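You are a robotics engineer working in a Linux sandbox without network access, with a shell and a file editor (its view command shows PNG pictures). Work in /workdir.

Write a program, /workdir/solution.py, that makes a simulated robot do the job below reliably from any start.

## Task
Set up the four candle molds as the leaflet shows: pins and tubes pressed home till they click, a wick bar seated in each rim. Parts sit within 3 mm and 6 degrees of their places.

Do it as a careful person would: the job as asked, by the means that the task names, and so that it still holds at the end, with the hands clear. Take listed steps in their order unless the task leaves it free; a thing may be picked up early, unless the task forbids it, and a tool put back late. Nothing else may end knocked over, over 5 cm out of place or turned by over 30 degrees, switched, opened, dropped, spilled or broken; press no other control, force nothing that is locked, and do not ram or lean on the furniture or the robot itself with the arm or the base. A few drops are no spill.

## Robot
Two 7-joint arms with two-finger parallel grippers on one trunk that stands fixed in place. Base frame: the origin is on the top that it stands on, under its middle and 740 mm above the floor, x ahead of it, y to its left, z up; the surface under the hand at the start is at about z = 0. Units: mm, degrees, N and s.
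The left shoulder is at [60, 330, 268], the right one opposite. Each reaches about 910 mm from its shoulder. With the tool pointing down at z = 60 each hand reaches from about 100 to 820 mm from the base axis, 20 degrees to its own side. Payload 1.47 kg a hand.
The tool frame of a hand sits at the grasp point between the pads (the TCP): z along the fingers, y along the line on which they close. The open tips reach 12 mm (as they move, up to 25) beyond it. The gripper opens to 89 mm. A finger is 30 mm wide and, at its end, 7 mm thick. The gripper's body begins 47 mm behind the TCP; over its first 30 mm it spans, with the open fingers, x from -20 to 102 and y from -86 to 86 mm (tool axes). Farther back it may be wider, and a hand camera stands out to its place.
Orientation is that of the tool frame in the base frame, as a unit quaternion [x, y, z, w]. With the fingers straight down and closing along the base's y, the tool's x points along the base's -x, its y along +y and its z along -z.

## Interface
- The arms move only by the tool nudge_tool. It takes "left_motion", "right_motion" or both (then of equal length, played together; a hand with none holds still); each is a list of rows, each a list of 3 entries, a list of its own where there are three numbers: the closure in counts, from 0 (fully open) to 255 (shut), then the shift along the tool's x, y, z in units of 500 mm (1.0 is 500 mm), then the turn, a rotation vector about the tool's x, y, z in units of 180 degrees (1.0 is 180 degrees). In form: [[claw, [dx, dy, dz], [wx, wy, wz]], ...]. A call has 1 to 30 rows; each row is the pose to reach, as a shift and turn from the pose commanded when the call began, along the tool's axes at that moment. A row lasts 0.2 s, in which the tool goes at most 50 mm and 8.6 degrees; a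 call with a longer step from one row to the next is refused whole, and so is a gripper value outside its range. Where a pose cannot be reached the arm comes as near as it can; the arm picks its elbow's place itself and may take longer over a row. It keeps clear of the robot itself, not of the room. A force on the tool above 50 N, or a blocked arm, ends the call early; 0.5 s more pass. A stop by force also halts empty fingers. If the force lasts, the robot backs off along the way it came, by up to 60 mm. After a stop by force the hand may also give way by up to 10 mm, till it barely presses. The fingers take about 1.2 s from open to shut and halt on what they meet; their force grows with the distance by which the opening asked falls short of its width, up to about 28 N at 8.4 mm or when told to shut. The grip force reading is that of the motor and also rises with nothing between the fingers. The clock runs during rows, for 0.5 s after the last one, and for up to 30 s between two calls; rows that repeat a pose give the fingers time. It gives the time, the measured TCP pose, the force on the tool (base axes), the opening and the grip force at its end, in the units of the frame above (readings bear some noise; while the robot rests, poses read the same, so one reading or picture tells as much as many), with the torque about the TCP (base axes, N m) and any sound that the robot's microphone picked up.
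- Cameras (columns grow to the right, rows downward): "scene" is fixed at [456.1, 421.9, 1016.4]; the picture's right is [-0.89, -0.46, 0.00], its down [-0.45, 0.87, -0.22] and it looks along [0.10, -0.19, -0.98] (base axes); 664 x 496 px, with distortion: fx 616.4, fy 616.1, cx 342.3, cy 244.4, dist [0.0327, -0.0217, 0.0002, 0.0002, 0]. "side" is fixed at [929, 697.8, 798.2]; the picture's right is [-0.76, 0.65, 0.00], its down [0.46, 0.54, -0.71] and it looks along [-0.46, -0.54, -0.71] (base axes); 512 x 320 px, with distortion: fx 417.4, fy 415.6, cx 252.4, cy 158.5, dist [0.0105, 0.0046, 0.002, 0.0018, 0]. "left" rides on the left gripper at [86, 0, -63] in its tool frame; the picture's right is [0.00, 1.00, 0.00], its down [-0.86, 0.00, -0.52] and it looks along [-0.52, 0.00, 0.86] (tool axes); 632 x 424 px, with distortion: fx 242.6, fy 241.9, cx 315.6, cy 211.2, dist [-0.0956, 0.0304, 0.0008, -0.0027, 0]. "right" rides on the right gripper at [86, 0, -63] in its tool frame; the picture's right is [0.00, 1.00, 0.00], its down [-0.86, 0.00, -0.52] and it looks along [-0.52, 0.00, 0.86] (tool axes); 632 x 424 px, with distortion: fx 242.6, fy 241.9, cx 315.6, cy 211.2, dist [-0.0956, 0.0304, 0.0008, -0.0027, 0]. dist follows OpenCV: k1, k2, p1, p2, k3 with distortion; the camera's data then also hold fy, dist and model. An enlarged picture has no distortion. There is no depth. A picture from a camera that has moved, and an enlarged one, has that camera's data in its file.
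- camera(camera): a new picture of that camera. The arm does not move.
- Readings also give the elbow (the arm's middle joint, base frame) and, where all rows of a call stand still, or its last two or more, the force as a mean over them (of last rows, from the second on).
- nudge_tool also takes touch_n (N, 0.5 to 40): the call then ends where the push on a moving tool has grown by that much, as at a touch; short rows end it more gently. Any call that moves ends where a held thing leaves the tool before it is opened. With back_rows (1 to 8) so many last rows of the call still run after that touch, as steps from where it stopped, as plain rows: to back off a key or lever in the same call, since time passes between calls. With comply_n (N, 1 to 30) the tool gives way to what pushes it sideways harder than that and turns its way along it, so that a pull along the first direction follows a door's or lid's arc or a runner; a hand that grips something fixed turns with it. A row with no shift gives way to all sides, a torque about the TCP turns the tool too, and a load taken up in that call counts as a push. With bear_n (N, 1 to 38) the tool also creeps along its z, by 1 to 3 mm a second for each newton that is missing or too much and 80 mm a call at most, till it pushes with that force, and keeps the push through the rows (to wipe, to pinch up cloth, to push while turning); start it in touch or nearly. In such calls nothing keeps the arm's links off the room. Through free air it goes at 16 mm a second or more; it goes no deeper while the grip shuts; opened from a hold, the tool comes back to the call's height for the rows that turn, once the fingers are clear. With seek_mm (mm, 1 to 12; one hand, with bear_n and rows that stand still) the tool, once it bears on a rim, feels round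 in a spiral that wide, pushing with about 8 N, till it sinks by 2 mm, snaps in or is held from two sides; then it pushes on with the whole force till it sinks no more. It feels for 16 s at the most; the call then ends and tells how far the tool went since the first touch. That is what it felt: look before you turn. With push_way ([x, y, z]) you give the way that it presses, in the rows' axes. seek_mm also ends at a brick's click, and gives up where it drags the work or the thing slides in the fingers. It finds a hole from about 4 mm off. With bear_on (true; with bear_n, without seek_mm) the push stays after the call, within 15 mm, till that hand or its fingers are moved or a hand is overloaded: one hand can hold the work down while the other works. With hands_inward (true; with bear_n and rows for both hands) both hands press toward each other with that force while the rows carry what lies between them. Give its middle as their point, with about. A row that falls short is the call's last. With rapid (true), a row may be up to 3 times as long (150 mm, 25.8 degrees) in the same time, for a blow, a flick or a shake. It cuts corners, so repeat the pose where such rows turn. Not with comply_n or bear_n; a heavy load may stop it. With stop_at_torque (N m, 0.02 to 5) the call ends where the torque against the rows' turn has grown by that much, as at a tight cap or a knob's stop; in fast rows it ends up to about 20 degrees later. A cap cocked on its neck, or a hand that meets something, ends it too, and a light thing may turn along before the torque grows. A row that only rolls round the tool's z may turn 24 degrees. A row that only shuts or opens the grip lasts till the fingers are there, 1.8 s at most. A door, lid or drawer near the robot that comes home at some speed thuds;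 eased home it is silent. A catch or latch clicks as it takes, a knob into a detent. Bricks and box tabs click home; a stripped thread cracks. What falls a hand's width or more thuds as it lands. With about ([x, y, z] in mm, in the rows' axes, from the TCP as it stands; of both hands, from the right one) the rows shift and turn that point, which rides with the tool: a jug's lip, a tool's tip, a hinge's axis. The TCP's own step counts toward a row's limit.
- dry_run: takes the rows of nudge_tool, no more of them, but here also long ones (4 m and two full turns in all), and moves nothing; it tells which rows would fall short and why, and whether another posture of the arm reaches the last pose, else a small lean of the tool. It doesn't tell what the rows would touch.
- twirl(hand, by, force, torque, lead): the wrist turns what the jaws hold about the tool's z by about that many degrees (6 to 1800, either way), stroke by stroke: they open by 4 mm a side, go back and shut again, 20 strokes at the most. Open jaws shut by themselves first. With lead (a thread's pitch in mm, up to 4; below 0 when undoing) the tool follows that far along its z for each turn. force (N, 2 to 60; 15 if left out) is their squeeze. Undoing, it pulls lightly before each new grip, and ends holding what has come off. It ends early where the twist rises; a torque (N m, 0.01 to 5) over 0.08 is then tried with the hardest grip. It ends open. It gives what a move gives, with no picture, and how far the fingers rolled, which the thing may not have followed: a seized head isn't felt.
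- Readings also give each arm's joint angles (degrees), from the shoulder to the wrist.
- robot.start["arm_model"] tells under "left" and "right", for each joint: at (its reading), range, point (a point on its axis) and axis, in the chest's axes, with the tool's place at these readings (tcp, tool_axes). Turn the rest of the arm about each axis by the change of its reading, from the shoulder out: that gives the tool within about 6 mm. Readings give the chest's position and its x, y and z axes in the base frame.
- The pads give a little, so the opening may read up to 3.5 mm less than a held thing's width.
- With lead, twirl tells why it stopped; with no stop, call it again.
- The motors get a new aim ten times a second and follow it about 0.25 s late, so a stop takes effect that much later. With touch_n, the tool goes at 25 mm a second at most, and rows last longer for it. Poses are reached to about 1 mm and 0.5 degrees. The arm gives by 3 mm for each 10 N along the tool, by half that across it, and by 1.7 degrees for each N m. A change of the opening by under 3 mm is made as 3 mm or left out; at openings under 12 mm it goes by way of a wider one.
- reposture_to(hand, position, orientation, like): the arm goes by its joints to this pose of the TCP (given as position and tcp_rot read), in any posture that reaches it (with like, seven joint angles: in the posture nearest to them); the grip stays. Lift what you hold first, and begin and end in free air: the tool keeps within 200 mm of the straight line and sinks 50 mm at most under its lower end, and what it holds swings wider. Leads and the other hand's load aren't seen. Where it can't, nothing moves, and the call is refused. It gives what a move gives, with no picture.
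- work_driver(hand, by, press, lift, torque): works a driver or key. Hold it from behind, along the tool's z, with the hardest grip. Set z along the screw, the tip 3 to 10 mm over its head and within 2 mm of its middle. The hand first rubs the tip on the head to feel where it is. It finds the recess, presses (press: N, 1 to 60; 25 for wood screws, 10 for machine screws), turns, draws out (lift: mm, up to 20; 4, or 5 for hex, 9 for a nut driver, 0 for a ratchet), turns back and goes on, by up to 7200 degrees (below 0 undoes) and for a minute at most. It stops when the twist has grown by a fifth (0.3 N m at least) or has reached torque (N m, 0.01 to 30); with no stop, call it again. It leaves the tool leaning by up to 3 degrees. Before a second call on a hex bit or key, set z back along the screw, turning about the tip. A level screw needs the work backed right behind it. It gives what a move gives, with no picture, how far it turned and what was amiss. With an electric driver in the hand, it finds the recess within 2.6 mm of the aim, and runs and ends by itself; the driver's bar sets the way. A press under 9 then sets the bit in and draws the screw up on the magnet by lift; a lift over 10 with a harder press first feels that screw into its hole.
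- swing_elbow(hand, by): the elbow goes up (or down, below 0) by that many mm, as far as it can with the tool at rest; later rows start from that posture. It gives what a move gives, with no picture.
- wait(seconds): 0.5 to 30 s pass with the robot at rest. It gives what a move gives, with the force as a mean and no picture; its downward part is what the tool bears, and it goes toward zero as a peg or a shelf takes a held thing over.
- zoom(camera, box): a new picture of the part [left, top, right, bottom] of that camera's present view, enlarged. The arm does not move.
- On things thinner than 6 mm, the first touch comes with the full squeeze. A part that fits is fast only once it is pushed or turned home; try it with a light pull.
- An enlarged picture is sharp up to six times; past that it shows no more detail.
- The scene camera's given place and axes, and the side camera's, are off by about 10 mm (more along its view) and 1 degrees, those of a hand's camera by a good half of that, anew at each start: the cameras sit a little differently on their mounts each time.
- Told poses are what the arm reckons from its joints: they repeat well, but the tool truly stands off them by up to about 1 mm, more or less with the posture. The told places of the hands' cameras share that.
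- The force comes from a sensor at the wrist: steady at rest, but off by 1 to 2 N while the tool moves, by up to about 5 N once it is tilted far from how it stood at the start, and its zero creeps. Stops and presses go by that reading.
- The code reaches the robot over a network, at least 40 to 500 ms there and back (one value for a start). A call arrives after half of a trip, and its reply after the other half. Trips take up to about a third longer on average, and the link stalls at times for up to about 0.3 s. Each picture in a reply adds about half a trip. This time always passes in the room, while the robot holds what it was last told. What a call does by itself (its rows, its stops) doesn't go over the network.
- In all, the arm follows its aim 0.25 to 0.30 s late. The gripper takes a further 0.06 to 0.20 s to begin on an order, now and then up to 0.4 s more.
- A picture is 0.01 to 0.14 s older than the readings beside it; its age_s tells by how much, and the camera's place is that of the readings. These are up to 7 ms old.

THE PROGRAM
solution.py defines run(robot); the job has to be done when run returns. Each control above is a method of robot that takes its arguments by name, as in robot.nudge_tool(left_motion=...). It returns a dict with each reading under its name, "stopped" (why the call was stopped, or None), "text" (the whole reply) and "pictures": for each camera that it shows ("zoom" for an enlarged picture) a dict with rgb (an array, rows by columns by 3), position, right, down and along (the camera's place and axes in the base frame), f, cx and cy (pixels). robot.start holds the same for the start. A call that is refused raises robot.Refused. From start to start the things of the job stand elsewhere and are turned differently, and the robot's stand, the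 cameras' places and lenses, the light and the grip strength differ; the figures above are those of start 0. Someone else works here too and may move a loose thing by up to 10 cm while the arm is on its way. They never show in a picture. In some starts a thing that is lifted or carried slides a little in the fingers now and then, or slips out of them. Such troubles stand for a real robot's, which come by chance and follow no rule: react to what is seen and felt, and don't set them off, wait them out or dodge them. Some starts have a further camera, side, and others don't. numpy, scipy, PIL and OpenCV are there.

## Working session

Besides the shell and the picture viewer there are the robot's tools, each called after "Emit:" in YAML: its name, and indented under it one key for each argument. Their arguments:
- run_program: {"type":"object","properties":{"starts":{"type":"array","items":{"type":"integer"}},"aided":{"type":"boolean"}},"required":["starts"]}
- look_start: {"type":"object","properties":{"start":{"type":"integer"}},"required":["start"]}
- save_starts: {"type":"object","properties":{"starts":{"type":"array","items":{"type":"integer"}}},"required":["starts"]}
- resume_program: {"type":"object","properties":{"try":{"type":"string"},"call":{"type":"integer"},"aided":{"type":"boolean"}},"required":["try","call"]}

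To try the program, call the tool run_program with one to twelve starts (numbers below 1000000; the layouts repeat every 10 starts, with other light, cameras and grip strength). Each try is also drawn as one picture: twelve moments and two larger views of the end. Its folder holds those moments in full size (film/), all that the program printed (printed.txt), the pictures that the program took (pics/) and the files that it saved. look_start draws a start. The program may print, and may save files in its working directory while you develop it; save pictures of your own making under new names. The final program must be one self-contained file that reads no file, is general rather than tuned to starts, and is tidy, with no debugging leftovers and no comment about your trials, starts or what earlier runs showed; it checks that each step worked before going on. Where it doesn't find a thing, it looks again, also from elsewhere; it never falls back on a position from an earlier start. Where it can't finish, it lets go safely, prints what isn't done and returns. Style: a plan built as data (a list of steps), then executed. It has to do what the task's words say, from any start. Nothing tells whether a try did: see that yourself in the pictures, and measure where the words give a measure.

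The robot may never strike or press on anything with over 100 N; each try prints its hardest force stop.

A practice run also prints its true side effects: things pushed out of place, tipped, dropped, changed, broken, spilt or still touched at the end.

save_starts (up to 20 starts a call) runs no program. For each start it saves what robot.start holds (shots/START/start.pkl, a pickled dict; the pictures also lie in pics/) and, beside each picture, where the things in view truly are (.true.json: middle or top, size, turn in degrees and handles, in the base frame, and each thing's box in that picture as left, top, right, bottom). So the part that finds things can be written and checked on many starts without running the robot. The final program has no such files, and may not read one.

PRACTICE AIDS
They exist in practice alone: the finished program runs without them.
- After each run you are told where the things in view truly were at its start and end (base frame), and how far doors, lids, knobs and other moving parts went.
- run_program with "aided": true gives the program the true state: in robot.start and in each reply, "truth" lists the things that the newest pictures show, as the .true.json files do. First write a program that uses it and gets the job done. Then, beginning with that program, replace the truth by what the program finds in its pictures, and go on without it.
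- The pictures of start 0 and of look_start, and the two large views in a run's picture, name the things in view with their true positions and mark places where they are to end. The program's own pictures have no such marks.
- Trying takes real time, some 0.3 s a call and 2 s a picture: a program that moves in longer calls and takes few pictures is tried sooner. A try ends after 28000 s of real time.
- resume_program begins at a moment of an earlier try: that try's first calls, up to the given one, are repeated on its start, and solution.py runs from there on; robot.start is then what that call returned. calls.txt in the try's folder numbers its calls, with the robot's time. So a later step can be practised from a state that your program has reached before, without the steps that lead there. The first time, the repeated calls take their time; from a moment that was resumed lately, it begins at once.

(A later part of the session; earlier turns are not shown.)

View /workdir/runs/045_start321/film.png

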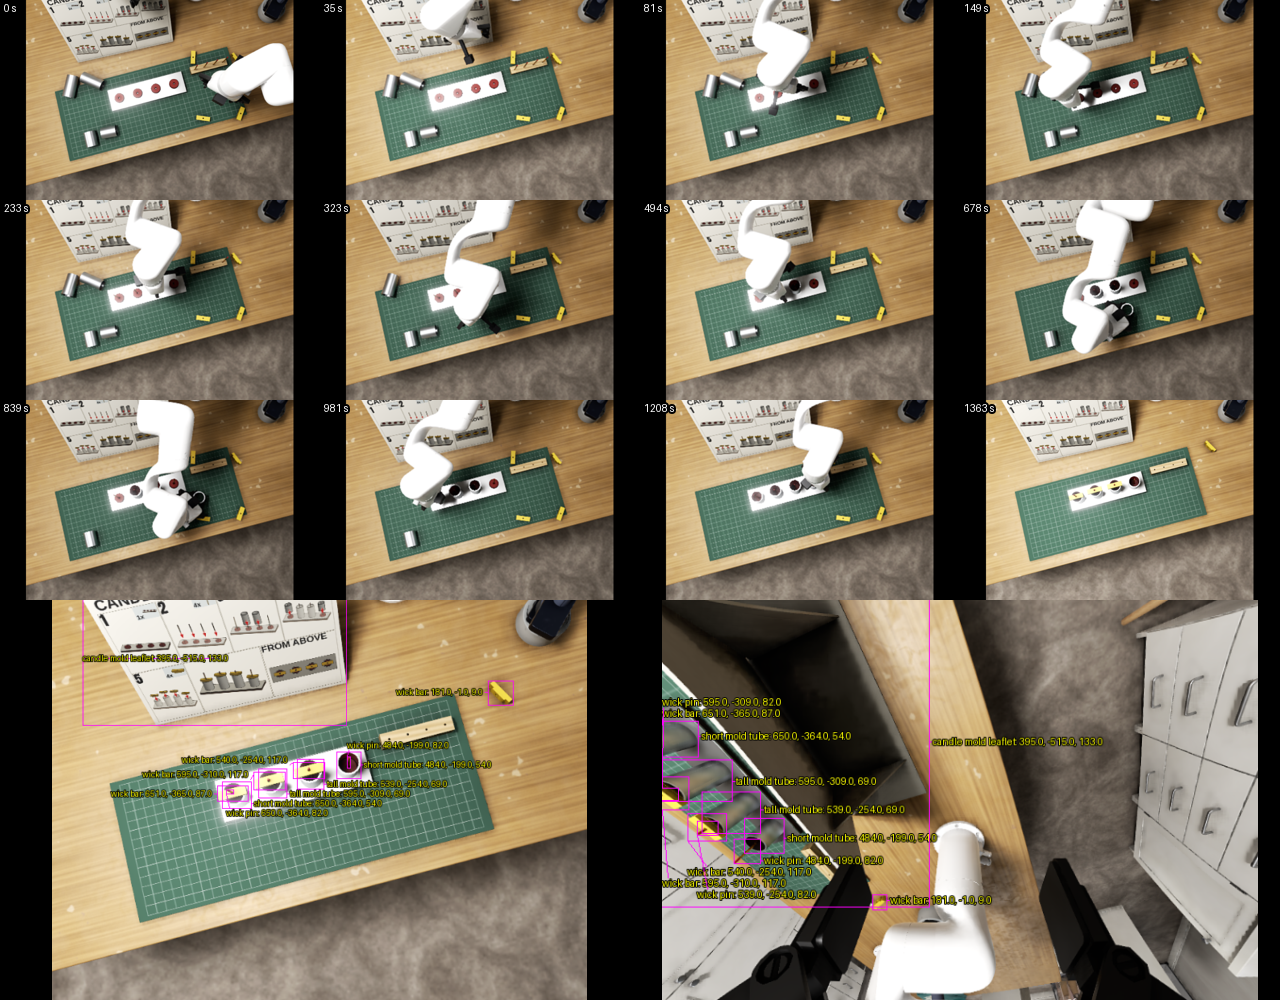

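View /workdir/runs/045_start325/film.png

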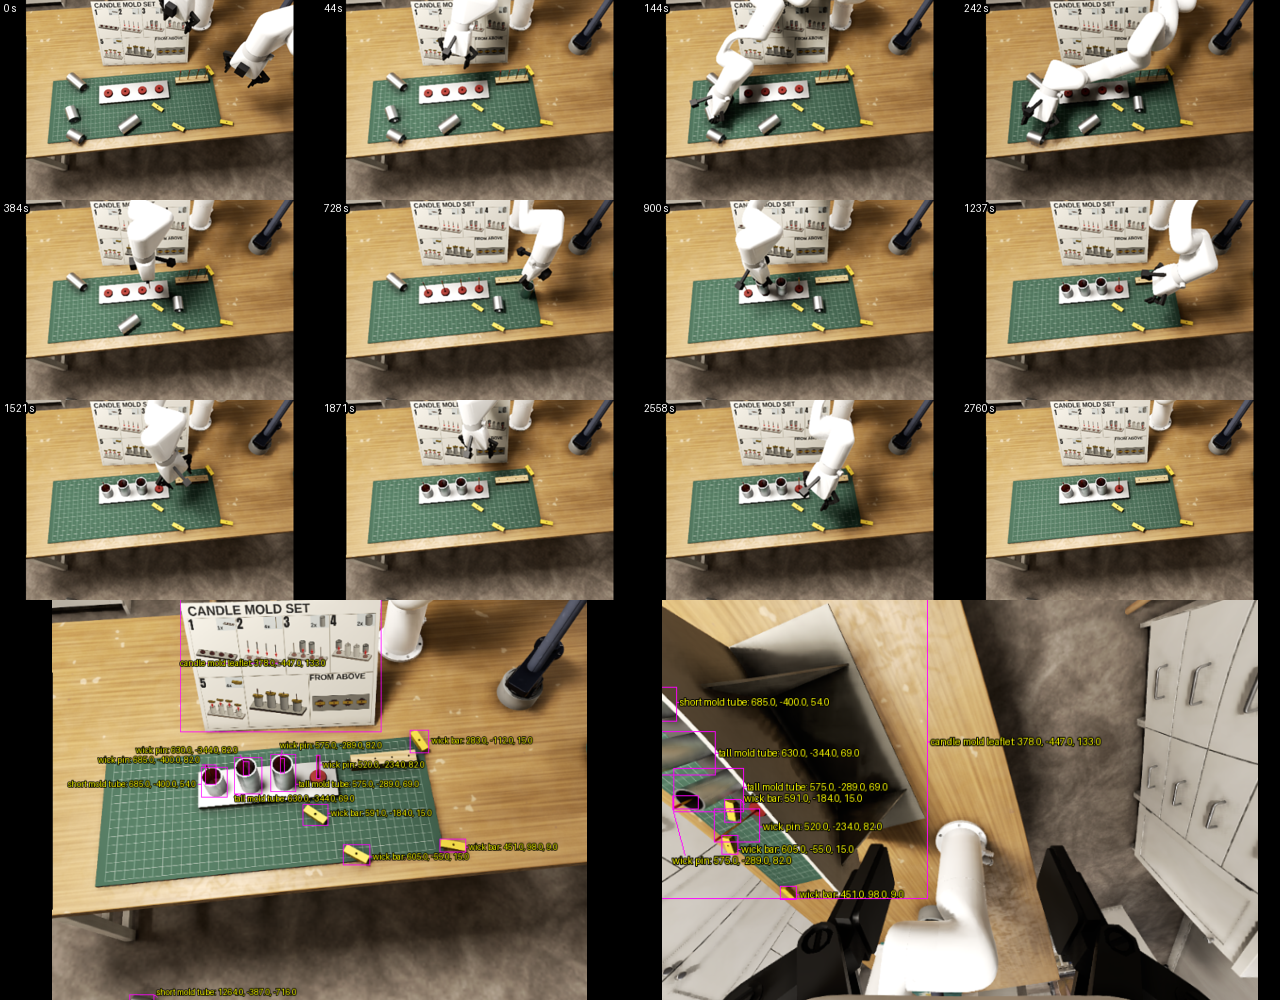

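```bash
cd /workdir && cat dev/src/60_job.py dev/src/90_run.py
```

```text
# ---------------------------------------------------------------- the job

HOVER, ATTEMPTS = 55.0, 10


class Job(Bench):
    """The steps of the plan, and the moves that they are made of."""

    def loose(self, *shapes):
        return [part for part in self.parts if part.shape in shapes and part.slot is None]

    def plan_grasp(self, *groups):
        """The first part of those groups that a hand can get at, with the hand, its grasp and its posture above it.

        The arm passes closer to the leaflet only where there is no other way.
        """
        for spare, parts, hand in itertools.product((6, 3, 0, -3), groups, (self.main, self.other(self.main))):
            for part in (part for part in parts if norm(part.middle - hand.arm.shoulder) < 980):
                self.park(self.other(hand))
                options = [grasp._replace(cost=grasp.cost + 1.5 * sum(alike(grasp.pose, miss) for miss in self.misses))
                           for grasp in grasps(part)]
                choice = self.reach(hand, options, self.obstacles(hand, spare=spare), HOVER)
                if choice:
                    if spare < 6: log('tight', spare)
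                    if not hand.calibrated:
                        self.gauge_camera(hand)
                    return part, hand, *choice
        raise Setback(f"the {groups[0][0].shape.name} is out of reach")

    def take(self, parts):
        """Picks up one of the parts, or else a neighbour that may be in the way; returns the hand that holds it."""
        apart = {other: norm(other.middle - parts[0].middle) for other in self.loose(*TUBES, BAR)}
        near = [other for other in sorted(apart, key=apart.get) if apart[other] < 160 and other not in parts]
        part, hand, grasp, posture = self.plan_grasp(parts, near)
        self.latest = part
        for looks in range(4):
            log('grasp', show(part), 'cost', round(grasp.cost, 1), 'tilt', round(lean(-grasp.pose[:3, 2])), 'open', grasp.opening, grasp.widths, grasp.direct, posture.round())
            if looks and alike(hand.pose, raised(grasp.pose, HOVER)) and np.abs(posture - hand.posture).max() < 40:
                break
            self.go(hand, posture)
            if looks < 3:
                hand.set_opening(grasp.opening)
                self.locate(hand, part)
                part, hand, grasp, posture = self.plan_grasp([part])
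        hand.set_opening(grasp.opening)
        hand.move(raised(grasp.pose, HOVER))
        if not hand.feel(raised(grasp.pose, 8), 4):
            hand.feel(raised(grasp.pose, -5 if part.shape is PIN and not standing(part) else 0), 3, 3)
        if hand.pose[2, 3] < grasp.pose[2, 3] + 3:
            hand.set_opening(0)
        if not grasp.widths[0] < hand.opening < grasp.widths[1]:
            self.misses.append(grasp.pose)
            hand.set_opening(grasp.opening)
            hand.move(raised(hand.pose, HOVER))
            part.lost = True
            raise Setback(f"the fingers did not get round the {part.shape.name}")
        hand.load, hand.grasp, hand.grip = part, grasp, inverse(hand.pose) @ grasp.pose @ grasp.grip
        hand.grip[1, 3] = grasp.grip[1, 3]
        hand.move(raised(hand.pose, max(HOVER, self.way_up(hand))), 12)
        return hand

    def free_spots(self, part):
        """Places on the board with room for a hand, each with its cost."""
        spots = Patch((), self.board.pose @ shift(y=-10), (330, 105)).grid(MAT_TOP, 15).reshape(-1, 3)
        solids = self.solids()[1:] + self.molds()
        room, headroom = (np.min([solid.distance(spots + (0, 0, z)) for solid in solids], 0) for z in (5, 60))
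        lying = [tube.middle for tube in self.loose(*TUBES) if tube is not part and not standing(tube)]
        cost = (norm(spots - part.middle, axis=1) / 300 + np.maximum(np.maximum(50 - room, 62 - headroom), 0) / 10
                + np.maximum(np.abs(norm(spots - self.main.arm.shoulder * (1, 1, 0), axis=1) - 480) - 100, 0) / 40
                + np.maximum(place(inverse(self.board.pose), spots)[:, 1] - 40, 0) / 40
                + sum(np.maximum(200 - norm(spots - middle, axis=1), 0) / 100 for middle in lying))
        order = [i for i in np.argsort(cost) if room[i] > 36]
        return [(spots[i], cost[i]) for i in order[:6] + order[6:120:6]]

    def handy(self, part, pose):
        """Whether the main hand could take a part from a pose by one of its best grasps, even once the molds stand."""
        there = copy(part)
        there.pose = pose
        options = grasps(there)
        least = min(grasp.cost for grasp in options)
        return self.reach(self.main, [grasp for grasp in options if grasp.cost < least + 2],
                          SURROUNDINGS + self.solids() + self.molds() + there.solids, HOVER, 1)

    def put_down(self, hand):
        """Puts the held part on a free place of the board, in the attitude that its grasp allows."""
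        part, grasp = hand.load, hand.grasp
        opening = min(hand.opening + 18, 88)
        balls = hand_balls(opening, hand.opening)

        def tool_pose(spot):
            below, hand_below = hang(part.shape, hand.grip, grasp.attitude, balls)
            return raised(spot, max(below, hand_below + 1.5)) @ grasp.attitude @ inverse(hand.grip)

        options = []
        for (point, cost), yaw in itertools.product(self.free_spots(part), range(0, 360, 20)):
            spot = frame(point) @ turn("z", yaw)
            pose = tool_pose(spot)
            options.append((cost + norm(difference(hand.pose, pose)[3:]) / 150, pose, balls, spot))
        choices = self.reaches(hand, options, self.obstacles(hand), HOVER - 10, 15)
        first = next(choices, None)
        if not first:
            raise Setback(f"no place for the {part.shape.name}")
        choice = next((choice for choice in itertools.chain([first], itertools.islice(choices, 60))
                       if self.handy(part, choice[0][1] @ hand.grip)), first)
        log('put', choice[0][3][:3, 3], 'cost', round(choice[0][0], 1), choice[1].round())
        self.go(hand, choice[1])
        if part.shape is not PIN:
            hand.gauge_load(hand.look(part.corners))
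        pose = tool_pose(choice[0][3])
        if not any(hand.feel(raised(pose, height), 4) for height in (35, 4)):
            hand.feel(raised(pose, -12), 3, 2)
        log('down at', round(hand.pose[2, 3] - pose[2, 3], 1))
        hand.release(opening)
        hand.move(raised(hand.pose, HOVER))
        self.locate(hand, part)

    def cornered(self, part):
        """Whether a part would be out of reach once the molds stand, even with no other loose part about."""
        others = [other for other in self.loose(PIN, *TUBES, BAR) if other is not part]
        return not self.reach(self.main, grasps(part), self.obstacles(self.main, *others) + self.molds(), HOVER, 1)

    def clear(self):
        """Moves the tubes and bars that the growing molds would cut off."""
        for _ in range(8):
            for hand in self.hands:
                if hand.load:
                    self.put_down(hand)
            self.park(self.other(self.main))
            cornered = [part for part in self.loose(*TUBES, BAR) if self.cornered(part)]
            log('cornered', [show(part) for part in cornered])
            if not cornered:
                return
            self.take(cornered)
        raise Setback("some parts stay hard to reach")

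    def ready(self, shape, slot):
        """Gets a part of a shape into the main hand, held so that it can go into a mold."""
        for _ in range(12):
            hand = next((hand for hand in self.hands if hand.load), None)
            if hand is self.main and hand.load.shape is shape and hand.grasp.direct:
                return hand
            if hand:
                self.put_down(hand)
            elif self.loose(shape):
                way = {part: norm(part.middle - self.seat(shape, slot)[:3, 3]) for part in self.loose(shape)}
                self.take(sorted(way, key=lambda part: (part is not self.latest, way[part])))
            else:
                for tube in self.loose(*TUBES):
                    tube.lost = True
                raise Setback(f"no {shape.name} is left")
        raise Setback(f"no good hold on a {shape.name}")

    def fill(self, shape, slots):
        """Puts a part into the first empty one of those molds that takes it.

        A tube that catches on no base is stood on its other end and tried again.
        """
        empty = [slot for slot in slots if not self.inside(slot, shape)]
        for _ in range(12 if empty else 0):
            hand = self.ready(shape, empty[0])
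            part = hand.load
            slot = next((slot for slot in empty if slot not in part.refused), None)
            if slot is None:
                part.refused.clear()
                if shape in TUBES:
                    part.overturned += 1
                    hand.grip, hand.grasp = hand.grip @ DOWNWARD, upside_down(hand.grasp)
            elif self.insert(hand, slot):
                return
            else:
                part.refused.add(slot)
                self.lift_clear(hand)
        if empty:
            raise Setback(f"no mold takes the {shape.name}")

    def insert(self, hand, slot):
        """Brings the held part into a mold and tells whether it sits there."""
        part, shape, clicks = hand.load, hand.load.shape, self.link.clicks
        seat = self.seat(shape, slot)
        entry = (BASE_TOP if shape is PIN else PIN_TOP) - min(solid.at(seat).bottom for solid in shape.solids)
        opening = {PIN: 20, BAR: 30}.get(shape, 60)
        balls, options = hand_balls(opening, hand.opening), []
        for yaw in range(0, 360, 180 if shape is BAR else 15):
            pose = seat @ turn("z", yaw) @ inverse(hand.grip)
            options.append((norm(difference(hand.pose, pose)[3:]) / 150, pose, balls, seat @ turn("z", yaw)))
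        choice = self.reach(hand, options, self.obstacles(hand), entry + (40 if shape is PIN else 24), 12)
        if not choice:
            self.put_down(hand)
            raise Setback(f"the {shape.name} cannot be brought into its mold as it is held")
        log('fill', shape.name, slot, choice[1].round())
        self.go(hand, choice[1])
        seat = choice[0][3]
        if shape is PIN:
            self.sound(hand, raised(seat, entry))
        if lean(-hand.pose[:3, 2]) < 45:
            seat = self.sight(hand, slot, seat, entry)
        if not self.lower(hand, seat, entry) and part.overturned < 2 and self.link.clicks == clicks:
            return False
        if shape is PIN and self.link.clicks == clicks:
            hand.feel(raised(hand.pose, -16), 18, 1)
            log('gripped press', self.link.clicks - clicks, difference(seat @ inverse(hand.grip), hand.pose))
            if self.link.clicks == clicks:
                self.lower(hand, seat, entry)
        hand.release(opening)
        part.pose = seat
        if shape is not BAR and self.link.clicks == clicks and not self.press(hand, part):
            return False
        part.slot = slot
        self.lift_clear(hand)
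        if shape is BAR:
            self.check_bars([part], [hand.look(part.corners, 20)])
        log('FILLED', show(part))
        if norm(part.middle - self.seat(shape, slot)[:3, 3]) > 3.5:
            self.gauge_camera(hand)
            log('REGAUGED', show(self.rack), 'fix', difference(np.eye(4), hand.fix).round(2).tolist())
        return True

    def sound(self, hand, entrance):
        """Feels for the top of the base with a held pin, to learn whether it has slid down between the pads."""
        beside = shift(*11 * hand.pose[:3, 1]) @ entrance @ inverse(hand.grip)
        hand.move(raised(beside, 40))
        if hand.feel(raised(beside, 3), 4):
            log('SLID', round(hand.pose[2, 3] - beside[2, 3], 1))
            hand.grip = hand.grip @ shift(z=beside[2, 3] - hand.pose[2, 3])
            hand.move(raised(hand.pose, 10))

    def sight(self, hand, slot, seat, entry):
        """Sees the held part and its mold in one picture; corrects the grip and returns the corrected seat."""
        shape, foot = hand.load.shape, self.rack.pose @ shift(SLOTS[slot])
        if shape is BAR:
            tube = self.inside(slot, *TUBES).shape
            mold = Thing(Shape("mold", 3, cylinder(TUBE_RADIUS, tube.length + 9, tube.length + PLATE_TOP, bore=20),
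                               cylinder(2, tube.length + PLATE_TOP, PIN_TOP)), foot)
        else:
            mold = Thing(BASE, foot)
        for _ in range(3):
            pose = seat @ inverse(hand.grip)
            back = frame({PIN: -30, BAR: -38}.get(shape, -8) * pose[:3, 0] * (1, 1, 0))
            hand.move(back @ raised(pose, entry + (10 if shape is PIN else 24)))
            held = place(hand.load.pose, CORNERS * (22, 9, 12) - (0, 0, 45)) if shape is PIN else hand.load.corners
            view = hand.look(np.vstack([mold.corners, held]))
            hand.gauge_load(view)
            if norm(difference(pose, seat @ inverse(hand.grip))) < 6:
                break
        covers = [solid.at(view.tool @ hand.grip).grown(1) for solid in shape.solids]
        found, score = fit(mold.shape, foot, [view], [2.5, 2.5, 0.3, 0, 0, 0], covers)
        log('mold', (found - foot)[:3, 3], round(score, 2))
        if score < 0.3:
            self.charted = False
            raise Setback("the mold is not where it was")
        return shift(*(found - foot)[:2, 3]) @ seat

    def lower(self, hand, seat, entry):
        """Lowers the held part into its seat; where it lands on an edge, tries the places around.

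        Tells whether it is worth pressing: a tube whose catch has taken rests a little above the plate.
        """
        shape, pose, clicks = hand.load.shape, seat @ inverse(hand.grip), self.link.clicks
        hand.move(raised(pose, entry + 10))
        start, stride = entry + 5 if shape is BAR else 17, 3.0 if shape is PIN else 1.3
        floor = -np.inf
        if shape in TUBES:
            beside = pose @ shift(y=8)
            if hand.feel(raised(beside, start)) or not hand.feel(raised(beside, 6), 3, 2):
                raise Setback("the tube does not find its base")
            floor = hand.pose[2, 3] - (BASE_TOP - PLATE_TOP)
            hand.move(raised(hand.pose, 5))
        for x, y in [(0, 0), (-1, 0), (1, 0), (0, 1), (0, -1), (-2, 0), (2, 0), (1, 1), (-1, 1), (1, -1), (-1, -1)]:
            aim = frame(stride * (x * np.cross(pose[:3, 1], (0, 0, -1)) + y * pose[:3, 1])) @ pose
            hand.settle(raised(aim, start))
            hand.feel(raised(aim, -12 if shape is PIN else -5), 6 if shape is PIN else 3, 2)
            height = hand.pose[2, 3] - pose[2, 3]
            log('lowered', x, y, round(height, 1), 'above floor', round(hand.pose[2, 3] - floor, 1), 'torque', hand.reading('wrist_torque').round(3).tolist())
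            if height < (2.5 if shape is BAR else 6) or self.link.clicks > clicks:
                return hand.pose[2, 3] > floor + 0.7
            hand.move(raised(hand.pose, start - height))
        raise Setback(f"the {shape.name} does not go into its place")

    def press(self, hand, part):
        """Presses on the top of a pin or tube with the fingertips, harder and harder; tells whether it clicked."""
        shape, clicks = part.shape, self.link.clicks
        opening = 0 if shape is PIN else 34
        top = shift(*part.middle) @ shift(z=shape.length / 2 + fingertip(opening) + 1.5)
        if lean(-hand.pose[:3, 2]) > 12:
            self.lift_clear(hand)
            options = [(0, raised(top, 8) @ turn("z", yaw) @ DOWNWARD, hand.tool_balls()) for yaw in range(0, 360, 30)]
            choice = self.reach(hand, options, self.obstacles(hand), 25, 12)
            if not choice:
                raise Setback(f"no room to press the {shape.name}")
            self.go(hand, choice[1])
        pose = top @ turn("z", heading(-hand.pose[:3, 0])) @ DOWNWARD
        hand.move(raised(hand.pose, pose[2, 3] + 8 - hand.pose[2, 3]))
        hand.set_opening(opening)
        hand.settle(raised(pose, 6), 0.6)
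        if not hand.feel(raised(pose, -5), 3, 2) or hand.pose[2, 3] > pose[2, 3] + 4:
            part.lost = True
            raise Setback(f"the {shape.name} does not stand in its place")
        log('touch', round(hand.pose[2, 3] - pose[2, 3], 1))
        for force in (12, 17, 22, 26, 30, 34, 38):
            if self.link.clicks == clicks and hand.pose[2, 3] > pose[2, 3] - 9:
                hand.bear(force)
                log('  bear', force, difference(pose, hand.pose)[:3], hand.reading('wrist_force'), hand.opening, self.link.clicks - clicks)
        hand.bear(1)
        hand.move(raised(hand.pose, 6))
        return self.link.clicks > clicks

    def check_bars(self, bars, views):
        """Raises unless the views show those bars flat on their rims and along the rack."""
        for bar in bars:
            pose, score = fit(BAR, bar.pose, views, [2, 2, 0.5, 2, 2, 4], self.solids(bar))
            error = difference(bar.pose, pose)
            log('check', show(bar), error, round(score, 2))
            if score < LIKELY or norm(error[:3]) > 3.5 or norm(error[3:5]) > 6 or abs(error[5]) > 4:
                bar.slot, bar.lost = None, True
        if self.lost():
            raise Setback("a wick bar does not sit in its rim")

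    def review(self):
        """Looks over the finished molds; a bar that has left its place is set again."""
        for slot in range(4):
            self.fill(BAR, (slot,))
        views = self.views_of(self.main, self.rack.middle + (0, 0, 100), 190, (5, 30))
        self.check_bars([part for part in self.parts if part.shape is BAR], views)

    def way_up(self, hand):
        """How far a hand has to rise to be clear of everything."""
        balls, obstacles = hand.tool_balls(), [solid for solid in self.obstacles(hand) if solid.top < 200]
        return next((height for height in range(0, 190, 10)
                     if gap(place(raised(hand.pose, height), balls[:, :3]), balls[:, 3], obstacles) > 15), 0)

    def lift_clear(self, hand):
        height = self.way_up(hand)
        if height:
            hand.move(raised(hand.pose, height), 15)

    def recover(self):
        """Gets the hands clear and finds again whatever is not where it was."""
        for hand in self.hands:
            self.lift_clear(hand)
        if not self.charted:
            self.survey()
        self.search()

    def perform(self, action, arguments):
        """Does a step of the plan, with new attempts after setbacks; returns the last setback if none works out."""
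        for attempt in range(ATTEMPTS):
            try:
                log('=== STEP', action.__name__, [getattr(a, 'name', a) for a in arguments], attempt, 'call', _STATE['n'])
                if attempt:
                    self.recover()
                return action(self, *arguments)
            except Setback as setback:
                log('!!! SETBACK', setback)
                reason = setback
        return reason

    def withdraw(self):
        """Sets down what is still held and takes the hands away from the work."""
        for hand in self.hands:
            with suppress(Setback):
                if hand.load:
                    self.put_down(hand)
            with suppress(Setback):
                if hand.load:
                    hand.feel(raised(hand.pose, -hand.pose[2, 3]), 3)
                    hand.release(min(hand.opening + 15, 88))
                self.lift_clear(hand)
                self.park(hand)


# Each step: what it achieves, the action, and the action's arguments (a shape and the molds that are to get one).
PLAN = [
    ("survey the work board", Job.survey, ()),
    ("find all parts", Job.search, ()),
    ("make all parts reachable", Job.clear, ()),
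    *[(f"press pin {count} home", Job.fill, (PIN, (3, 2, 1, 0))) for count in (1, 2, 3, 4)],
    *[(f"press tall tube {count} home", Job.fill, (TALL, (1, 2))) for count in (1, 2)],
    *[(f"press short tube {count} home", Job.fill, (SHORT, (0, 3))) for count in (1, 2)],
    *[(f"seat wick bar {count}", Job.fill, (BAR, (3, 2, 1, 0))) for count in (1, 2, 3, 4)],
    ("check the finished molds", Job.review, ()),
]


def run(robot):
    job = Job(robot)
    for index, (_, action, arguments) in enumerate(PLAN):
        setback = job.perform(action, arguments)
        if setback:
            print(f"Stopped because {setback}. Not done: {'; '.join(step[0] for step in PLAN[index:])}.")
            break
    else:
        print("All four molds are set up.")
    job.withdraw()
```

```bash
cd /workdir && cat dev/src/50_bench.py dev/src/45_grasps.py
```

```text
# ---------------------------------------------------------------- the bench

SURROUNDINGS = [box((0, 0, -500), (6000, 6000, 1000)), cylinder(70, 0, 1200), box((-540, 0, 100), (1000, 3000, 200))]
LIKELY = 0.46


class Bench:
    """What the robot knows of the things on the table, and how it gets about among them."""

    def __init__(self, robot):
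        self.link = Link(robot)
        self.hands = [Hand(self.link, side) for side in ("left", "right")]
        self.board = self.rack = self.leaflet = self.table = self.main = self.latest = None
        self.parts = [Thing(shape, np.eye(4), lost=True) for shape in (PIN,) * 4 + TUBES * 2 + (BAR,) * 4]
        self.charted, self.unseen, self.misses = False, [box((900, 0, 140), (1300, 2400, 280))], []

    def other(self, hand):
        return self.hands[hand is self.hands[0]]

    def lost(self, *shapes):
        return [part for part in self.parts if part.lost and (part.shape in shapes or not shapes)]

    def inside(self, slot, *shapes):
        return next((part for part in self.parts if part.slot == slot and part.shape in shapes), None)

    def seat(self, shape, slot):
        """Where a part of a shape belongs in a mold."""
        height = self.inside(slot, *TUBES).shape.length + 3 if shape is BAR else shape.length / 2
        return self.rack.pose @ shift(SLOTS[slot], 0, PLATE_TOP + height)

    def molds(self):
        """The room that the finished molds take."""
        return [solid.at(self.rack.pose) for u, tube in zip(SLOTS, (SHORT, TALL, TALL, SHORT))
                for solid in (cylinder(28, 0, PLATE_TOP + tube.length + 10, u), cylinder(4, 0, PIN_TOP, u))]

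    def solids(self, *ignored):
        """The solids of the furniture of the job and of all parts but the ignored and the held."""
        if not self.board:
            return []
        ignored += tuple(hand.load for hand in self.hands)
        things = [self.board, self.rack] + [part for part in self.parts if part not in ignored and not part.lost]
        return [solid for thing in things for solid in thing.solids] + self.leaflet.solids

    def obstacles(self, hand, *ignored, spare=6):
        """What a hand has to keep clear of; spare is the room that is left around the leaflet."""
        solids = self.solids(*ignored)
        if solids:
            solids[-1] = solids[-1].grown(spare if self.charted else 20)
        if solids and (self.lost() or not self.charted):
            solids.append(box((0, 0, 70), (860, 400, 140)).at(self.board.pose))
        near = [cube for cube in self.other(hand).body() if norm(cube.pose[:3, 3] - hand.arm.shoulder) < 1000]
        return SURROUNDINGS + self.unseen + solids + near

    def reaches(self, hand, options, obstacles, hover=0.0, enough=6):
        """Yields, best first, the options (cost, tool pose, tool balls, ...) that the hand can come down to from
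        hover above them, each with the posture up there."""
        arm, now, found = hand.arm, hand.posture, []
        low, high = arm.swing(now, obstacles)
        for option in sorted(options, key=lambda option: option[0]):
            cost, pose, balls = option[:3]
            while len(found) >= enough or found and cost > found[0][0]:
                yield found.pop(0)[1:]
            postures = arm.postures(pose)
            postures = postures[(low < postures[:, 0]) & (postures[:, 0] < high)]
            if not len(postures) or gap(place(pose, balls[:, :3]), balls[:, 3], obstacles) < 1:
                continue
            effort = (norm((postures - now) * (1, 1, 1, 1, 0.8, 0.8, 0.5), axis=1) / 100
                      + norm((postures - EASY_POSTURE) * (0.6, 0.3, 0.6, 0, 0.6, 0.3, 0.2), axis=1) / 100
                      + np.maximum(20 - arm.slack(postures), 0) / 15)
            order = np.argsort(effort)
            order = np.r_[order[:24], order[24::4]]
            postures, effort = postures[order], effort[order]
            room = arm.clearance(postures, balls, obstacles)
            postures, effort, room = postures[room > 1], effort[room > 1], room[room > 1]
            if hover and len(postures):
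                for height in (hover / 2, hover):
                    postures, reached = arm.follow(postures, raised(pose, height), 2)
                    above = np.where(reached, arm.clearance(postures, balls, obstacles), -1)
                    room = np.minimum(room, above)
                effort = effort + np.maximum(20 - above, 0) / 20
            if (room > 1).any():
                total = np.where(room > 1, cost + effort + np.maximum(8 - room, 0) / 8, np.inf)
                found = sorted(found + [(total.min(), option, postures[total.argmin()])], key=lambda entry: entry[0])
        yield from (entry[1:] for entry in found)

    def reach(self, *arguments, **options):
        return next(self.reaches(*arguments, **options), None)

    def go(self, hand, posture):
        """Brings a hand to a posture, after the other hand has made way."""
        self.park(self.other(hand))
        hand.travel(posture, self.obstacles(hand))

    def park(self, hand):
        posture = np.array([65 * hand.arm.outward, -35, 0, 125, 0, 90, 0]) * hand.arm.signs
        if np.abs(hand.posture - posture).max() > 10:
            hand.travel(posture, self.obstacles(hand))

    def view_from(self, hand, point, distance, wanted):
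        """Points a hand's camera at a point. wanted(tilt, bearing) is the cost of looking from that side."""
        balls, options = hand.tool_balls() if hand.load else hand_balls(88), []
        for tilt, bearing, farther in itertools.product((-25, -10, 5, 20, 35), range(0, 360, 15), (0, 50, 110)):
            camera = frame(point) @ turn("z", bearing + 90) @ turn("x", 180 + tilt) @ shift(z=-distance - farther)
            if not any(solid.hides(point[None], camera[:3, 3], 10)[0] for solid in self.leaflet.solids):
                pose = camera @ turn("x", -8) @ inverse(hand.mount)
                options.append((wanted(tilt, bearing) + farther / 70, pose, balls, tilt, bearing))
        self.park(self.other(hand))
        choice = self.reach(hand, options, [solid.grown(12) for solid in self.obstacles(hand)], enough=12)
        if not choice:
            raise Setback("no place to look from")
        self.go(hand, choice[1])
        if not hand.load:
            hand.set_opening(88)
        return choice[0][3:]

    def find_layout(self):
        """The rough layout from the first pictures, or from new ones with the arms out of the way."""
        pictures = self.link.robot.start["pictures"]
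        for attempt in range(2 if self.board else 0, 3):
            if attempt:
                for hand in self.hands:
                    self.park(hand) if attempt > 1 else hand.move(raised(hand.pose, 120))
                pictures = {name: self.link.call("camera", camera=name)["pictures"][name] for name in pictures}
            views = []
            for name, picture in pictures.items():
                blockers = [solid for hand in self.hands for solid in (
                    [solid.at(hand.pose) for solid in hand_solids(hand.opening)] if name == hand.side else hand.body())]
                views.append(View(picture, blockers=blockers))
            layout = find_layout(views)
            if layout:
                self.board, self.rack, self.leaflet = map(Thing, (BOARD, RACK, LEAFLET), layout)
                self.main = self.main or min(self.hands, key=lambda hand: norm(hand.arm.shoulder - self.rack.middle))
                self.unseen = []
                return
        raise Setback("the work board is not in sight")

    def overview(self):
        """Pictures of the whole board from high up, and a slanting one of the pins in their block."""
        views = []
        for u, v, distance, tilt in ((260, 20, 380, 0), (0, 20, 380, 0), (-260, 20, 380, 0), (-275, -84, 280, 35)):
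            views += self.views_of(self.main, (self.board.pose @ shift(u, v))[:3, 3], distance, [tilt])
        return views

    def views_of(self, hand, point, distance, tilts):
        """Pictures of a point, at about those tilts and each from another side."""
        views, sides = [], []
        for tilt_wanted in tilts:
            def wanted(tilt, bearing):
                apart = min([abs((bearing - side + 180) % 360 - 180) for side in sides] + [75])
                return abs(tilt - tilt_wanted) / 15 - apart / 15

            sides.append(self.view_from(hand, point, distance, wanted)[1])
            views.append(hand.look())
        return views

    def gauge_camera(self, hand, views=()):
        """Looks at the rack from several sides to learn where it is and how the camera truly sits on the hand."""
        views = [*views, *self.views_of(hand, self.rack.middle + (0, 0, BASE_TOP), 200, (5, 35, -25, 35, 5, -25))]
        seated = [part for part in self.parts if part.slot is not None]
        built = Shape("rack", RACK.spacing, *RACK.solids, *(
            solid.at(inverse(self.rack.pose) @ self.seat(part.shape, part.slot))
            for part in seated for solid in part.shape.solids))
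        hand.fix, self.rack.pose = calibrate(views, built, self.rack.pose)
        hand.calibrated = True
        for part in seated:
            part.pose = self.seat(part.shape, part.slot)
        return views

    def survey(self):
        """Finds the board, the rack, the leaflet and the parts."""
        self.charted = False
        self.find_layout()
        views = self.gauge_camera(self.main, self.overview())
        board, rack, leaflet = self.board, self.rack, self.leaflet
        board.pose, _ = fit(BOARD, rack.pose @ shift(y=50), views, [6, 6, 0, 0, 0, 1.5], rack.solids + leaflet.solids)
        rough, _ = face_fit(views, "grey", LEAFLET.solids[0], [leaflet.pose] * 8, [15, 15, 0, 0, 0, 3])
        leaflet.pose, _ = fit(LEAFLET, rough, views, [5, 5, 0, 0, 0, 1])
        self.table, self.charted = self.table or table_top(views, board.pose), True
        for part in self.parts:
            if part.slot is None and all(part is not hand.load for hand in self.hands):
                part.pose, part.lost = board.pose, True
        self.claim(views, board.pose, (480, 240), False)
        log(show(board), show(rack), show(leaflet), self.main.side, 'fix', difference(np.eye(4), self.main.fix).round(2).tolist())

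    def berths(self, family):
        """The holes and molds in which parts of a family may rest without being seated."""
        if PIN in family:
            poses = [self.board.pose @ shift(u, v, MAT_TOP + PIN.length / 2) for u, v in PIN_HOLES]
            poses += [self.seat(PIN, slot) @ shift(z=-52) @ way @ shift(z=53) for slot in range(4)
                      if not self.inside(slot, PIN) for way in (UPRIGHT, *turn("z", range(0, 360, 60)) @ turn("y", 6))]
            known = [part.middle for part in self.parts if part.shape is PIN and not part.lost]
            return [Thing(PIN, pose) for pose in poses if all(norm(pose[:3, 3] - middle) > 15 for middle in known)]
        below = TUBES if BAR in family else (PIN,)
        slots = [slot for slot in range(4) if self.inside(slot, *below) and not self.inside(slot, *family)]
        ways = [turn("z", yaw) for yaw in range(0, 180, 20)] if BAR in family else [shift(z=1), shift(z=12)]
        return [Thing(shape, self.seat(shape, slot) @ way) for shape in family for slot in slots for way in ways]

    def claim(self, views, area, half, fallen):
        """Takes what the views show in a rectangle for the parts that are lost, which may have fallen on others."""
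        for family in ((PIN,), TUBES, (BAR,)):
            lost = self.lost(*family)
            if lost:
                patch = Patch(views, area, half, self.solids(), self.table)
                found = patch.detect(family if fallen or PIN not in family else (), 16 if family is TUBES else 7,
                                     self.berths(family), (MAT_TOP, PLATE_TOP + 4)[:1 + fallen])
                known = [solid.grown(2) for part in self.parts if part.shape in family and not part.lost
                         for solid in part.solids]
                found = [(thing, score * min(patch.witnesses(thing, known) / 2, 1)) for thing, score in found]
                for part, (thing, score) in zip(lost, sorted(found, key=lambda item: -item[1])):
                    log('claim', show(thing), round(score, 2))
                    part.follow(thing)
                    part.lost = score < LIKELY

    def recheck(self, views, spot):
        """Gives up the loose parts near a spot that the views no longer show in their places."""
        for part in self.parts:
            if part.slot is None and not part.lost and part.shape is not PIN and norm(part.middle[:2] - spot) < 190:
                twin, others = copy(part), self.solids(part)
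                if len(outlines(part.shape, part.pose, views, others)) > 1:
                    score = Patch(views, shift(*spot), (0, 0), others).fitted(twin)
                    log('recheck', show(twin), round(score, 2), twin.middle - part.middle)
                    part.lost = score < LIKELY or norm(twin.middle - part.middle) > 8

    def search(self):
        """Looks for the lost parts: where they were last or seem to be, then all over the table."""
        sweep = [(self.board.pose @ shift(u, v))[:3, 3] for v in (70, -130) for u in (0, 200, -200, 380, -380)]
        visited = []
        while self.lost():
            spots = [spot[:2] for spot in [part.middle for part in self.lost()] * (len(visited) < 12) + sweep
                     if all(norm(spot[:2] - other) > 60 for other in visited)]
            if not spots:
                raise Setback(f"a {self.lost()[0].shape.name} is nowhere to be seen")
            visited.append(spots[0])
            with suppress(Setback):
                views = self.views_of(self.main, np.r_[spots[0], MAT_TOP], 280, (10, 30))
                self.recheck(views, spots[0])
                self.claim(views, shift(*spots[0]), (190, 190), True)

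    def locate(self, hand, part):
        """Takes a close look at a part from where the hand is."""
        patch = Patch([hand.look(part.corners, 25)], shift(*part.middle[:2]), (70, 70), self.solids(part), self.table)
        family = {PIN: (), BAR: (BAR,)}.get(part.shape, TUBES)
        for thing, score in patch.detect(family, 2, [Thing(part.shape, part.pose)]):
            log('locate', show(thing), round(score, 2), 'moved', thing.middle - part.middle)
            if score > LIKELY and norm(thing.middle - part.middle) < 45:
                return part.follow(thing)
        part.lost = True
        raise Setback(f"the {part.shape.name} is not where it was")


# ---------------------------------------------------------------- ways to take hold

# grip is the part's pose in the tool frame once the fingers are shut, widths the range that they then read.
# attitude is how the part can be put down again; with a direct grasp it can go straight into a mold.
Grasp = namedtuple("Grasp", "cost pose balls opening widths grip attitude direct")


def hang(shape, grip, attitude, balls):
    """How far the part, and how far the hand, reach below the part's middle in an attitude."""
    part = -min(solid.at(attitude).bottom for solid in shape.solids)
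    return part, (balls[:, 3] - place(attitude @ inverse(grip), balls[:, :3])[:, 2]).max()


def top_grasps(part):
    """Grasps on a standing pin or tube."""
    rod = part.pose @ turn("x", 180 * (part.pose[2, 2] < 0))
    top = part.shape.length / 2
    if part.shape is PIN:
        ways = [(0, 24, (2.5, 6), shift(z=top - 8))]
    else:
        ways = [(cost, opening, (43, 49), shift(z=top + 11.5)) for cost, opening in ((0, 68), (1, 56))]
        ways += [(2 + abs(tilt) / 30, 68, (43, 49), shift(z=top - 14) @ turn("y", tilt) @ shift(z=13))
                 for tilt in (25, -25, 45, 60)]
    for cost, opening, widths, way in ways:
        balls = hand_balls(opening, widths[1])
        for yaw in range(0, 360, 15):
            yield Grasp(cost, rod @ turn("z", yaw) @ way @ DOWNWARD, balls, opening, widths,
                        inverse(way @ DOWNWARD), turn("y", -55 * (part.shape is PIN)), cost < 2)


def slanted_holds(shape):
    """Holds on a tube that lies along x: cost, place along it, tool pose there, grip, and whether it can stand."""
    half = shape.length / 2
    for (tilt, flip), offset, roll in itertools.product(
            [(52, 0), (44, 0), (60, 0), (66, 0), (36, 180), (28, 180), (20, 180), (20, 0), (0, 0)],
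            (0, half - 24, half - 12, half - 4, 24 - half), (0, 15, -15)):
        way = turn("x", roll) @ turn("y", tilt) @ DOWNWARD @ turn("z", flip) @ shift(z=-13)
        grip = inverse(shift(offset) @ way) @ turn("y", 90)
        below, hand_below = hang(shape, grip, UPRIGHT, hand_balls(70, 46))
        stands = tilt + flip > 25 and hand_below < below - 5
        yield abs(tilt - 52) / 16 + abs(offset) / 20 + abs(roll) / 12 + 4 * (not stands), offset, way, grip, stands


def tube_grasps(part):
    """Grasps on a lying tube: across it to stand it up, and by the ends of a short one to fetch it from afar."""
    level = frame(part.middle, level_axes(part))
    for (cost, offset, way, grip, stands), end, (skew, opening) in itertools.product(
            slanted_holds(part.shape), (0, 180),
            [(0, 70), (0, 58), (12, 78), (-12, 78), (24, 88), (-24, 88), (36, 88), (-36, 88)]):
        cost, attitude = cost + skew ** 2 / 160 + (opening < 60), UPRIGHT if stands else turn("y", 90)
        if end and part.overturned:
            cost, grip, attitude = cost + 8 * stands, grip @ DOWNWARD, turn("y", 270)
        yield Grasp(cost, level @ turn("z", end) @ shift(offset) @ turn("z", skew) @ way, hand_balls(opening, 46),
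                    opening, (43, 49), grip, attitude, False)
    if part.shape is SHORT:
        for end, skew, tilt, back, opening in itertools.product(
                (90, 270), (0, 7, -7), range(-44, 69, 4), (10, 18, 26, 33), (86, 76)):
            way = turn("y", tilt) @ DOWNWARD @ shift(z=-back)
            yield Grasp(4 + abs(skew) / 7 + abs(tilt - 30) / 40 + (back - 10) / 7 + (opening < 80) / 2,
                        level @ turn("z", end + skew) @ way, hand_balls(opening, 60), opening, (56, 64),
                        inverse(level @ turn("z", end) @ way) @ part.pose, frame(axes=part.pose[:3, :3]), False)


def laying_grasps(part):
    """Grasps on a tube that stands on the wrong end: slanted ones to lay it down, else ones to move it."""
    balls = hand_balls(70, 46)
    for cost, _, _, grip, stands in slanted_holds(part.shape):
        for yaw in range(0, 360 * stands, 20):
            yield Grasp(cost, part.pose @ DOWNWARD @ turn("z", yaw) @ inverse(grip), balls, 70, (43, 49),
                        grip @ DOWNWARD, turn("y", 270), False)
    for grasp in top_grasps(part):
        yield upside_down(grasp)._replace(cost=grasp.cost + 6)


def upside_down(grasp):
    return grasp._replace(grip=grasp.grip @ DOWNWARD, attitude=grasp.attitude @ DOWNWARD, direct=False)


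def pin_grasps(part):
    """Grasps across a fallen pin, with the camera on the side of its head; best where the tips get well past it."""
    level = frame(part.middle, level_axes(part))
    for offset, (beyond, cost), opening in itertools.product(
            range(48, -41, -8), [(8, 0), (4, 0.2), (2, 0.5), (0, 1), (-1.5, 2)], (18, 11)):
        pose = level @ shift(offset, 0, fingertip(opening) - beyond) @ turn("x", 180)
        yield Grasp(cost + abs(offset - 32) / 20 + (opening < 15) / 2, pose, hand_balls(opening), opening,
                    (2.5, 6), inverse(pose) @ part.pose, inverse(level) @ part.pose, offset > -20)


def side_grasps(part):
    """Grasps across a bar that lies plug down. Those that are rolled against it make it follow the pads."""
    for flip, tilt, roll, along, height, opening in itertools.product(
            (0, 180), (0, 15, -15, 30, -30), (0, 18, -18), (0, 16, -16), (0, 2.5), (34, 25)):
        way = turn("z", flip) @ shift(along) @ turn("y", tilt) @ shift(z=24.3 + height + abs(tilt) / 6) @ DOWNWARD
        direct = not (tilt or roll or along)
        cost = (0 if direct else 2) + abs(tilt) / 20 + abs(roll) / 6 + abs(along) / 20 + height / 2 + (opening < 30)
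        yield Grasp(cost, part.pose @ turn("x", roll) @ way, hand_balls(opening), opening, (16, 20), inverse(way),
                    UPRIGHT, direct)


def bar_grasps(part):
    """Grasps on a bar: across it, and by the ends to turn it plug down or to get it out of a tight place."""
    level = frame(part.middle, level_axes(part))
    _, across, up = part.pose[:3, 2] @ level[:3, :3]
    roll = np.degrees(np.arctan2(-across, up))
    if abs(roll) < 40:
        yield from side_grasps(part)
    swing = np.clip(roll, -80, 80)
    attitude, height = turn("x", roll - swing), part.middle[2] - min(solid.bottom for solid in part.solids)
    for flip, slant, aside, spare, opening in itertools.product(
            (0, 180), (0, 10, -10, 22, -22, 35, -35), (0, 8, -8, 12, -12), (2.5, 5, 8), (74, 65)):
        tilt = np.radians(swing * 0.44 + slant)
        depth = (height - spare - 15 * abs(np.sin(tilt)) + aside * np.sin(tilt)) / np.cos(tilt)
        pose = (level @ turn("x", np.degrees(tilt)) @ shift(0, aside, fingertip(56) - depth)
                @ turn("z", 90 + flip) @ DOWNWARD)
        grip, balls = inverse(pose) @ part.pose, hand_balls(opening, 56)
        below, hand_below = hang(BAR, grip, attitude, balls)
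        if depth > -4.5 and hand_below < below + 7:
            yield Grasp(3 + abs(slant) / 12 + abs(aside) / 10 + spare / 5 + (opening < 70), pose, balls, opening,
                        (53, 59), grip, attitude, False)


def grasps(part):
    if standing(part):
        return list(laying_grasps(part) if part.overturned and part.pose[2, 2] < 0 else top_grasps(part))
    return list({PIN: pin_grasps, BAR: bar_grasps}.get(part.shape, tube_grasps)(part))
```

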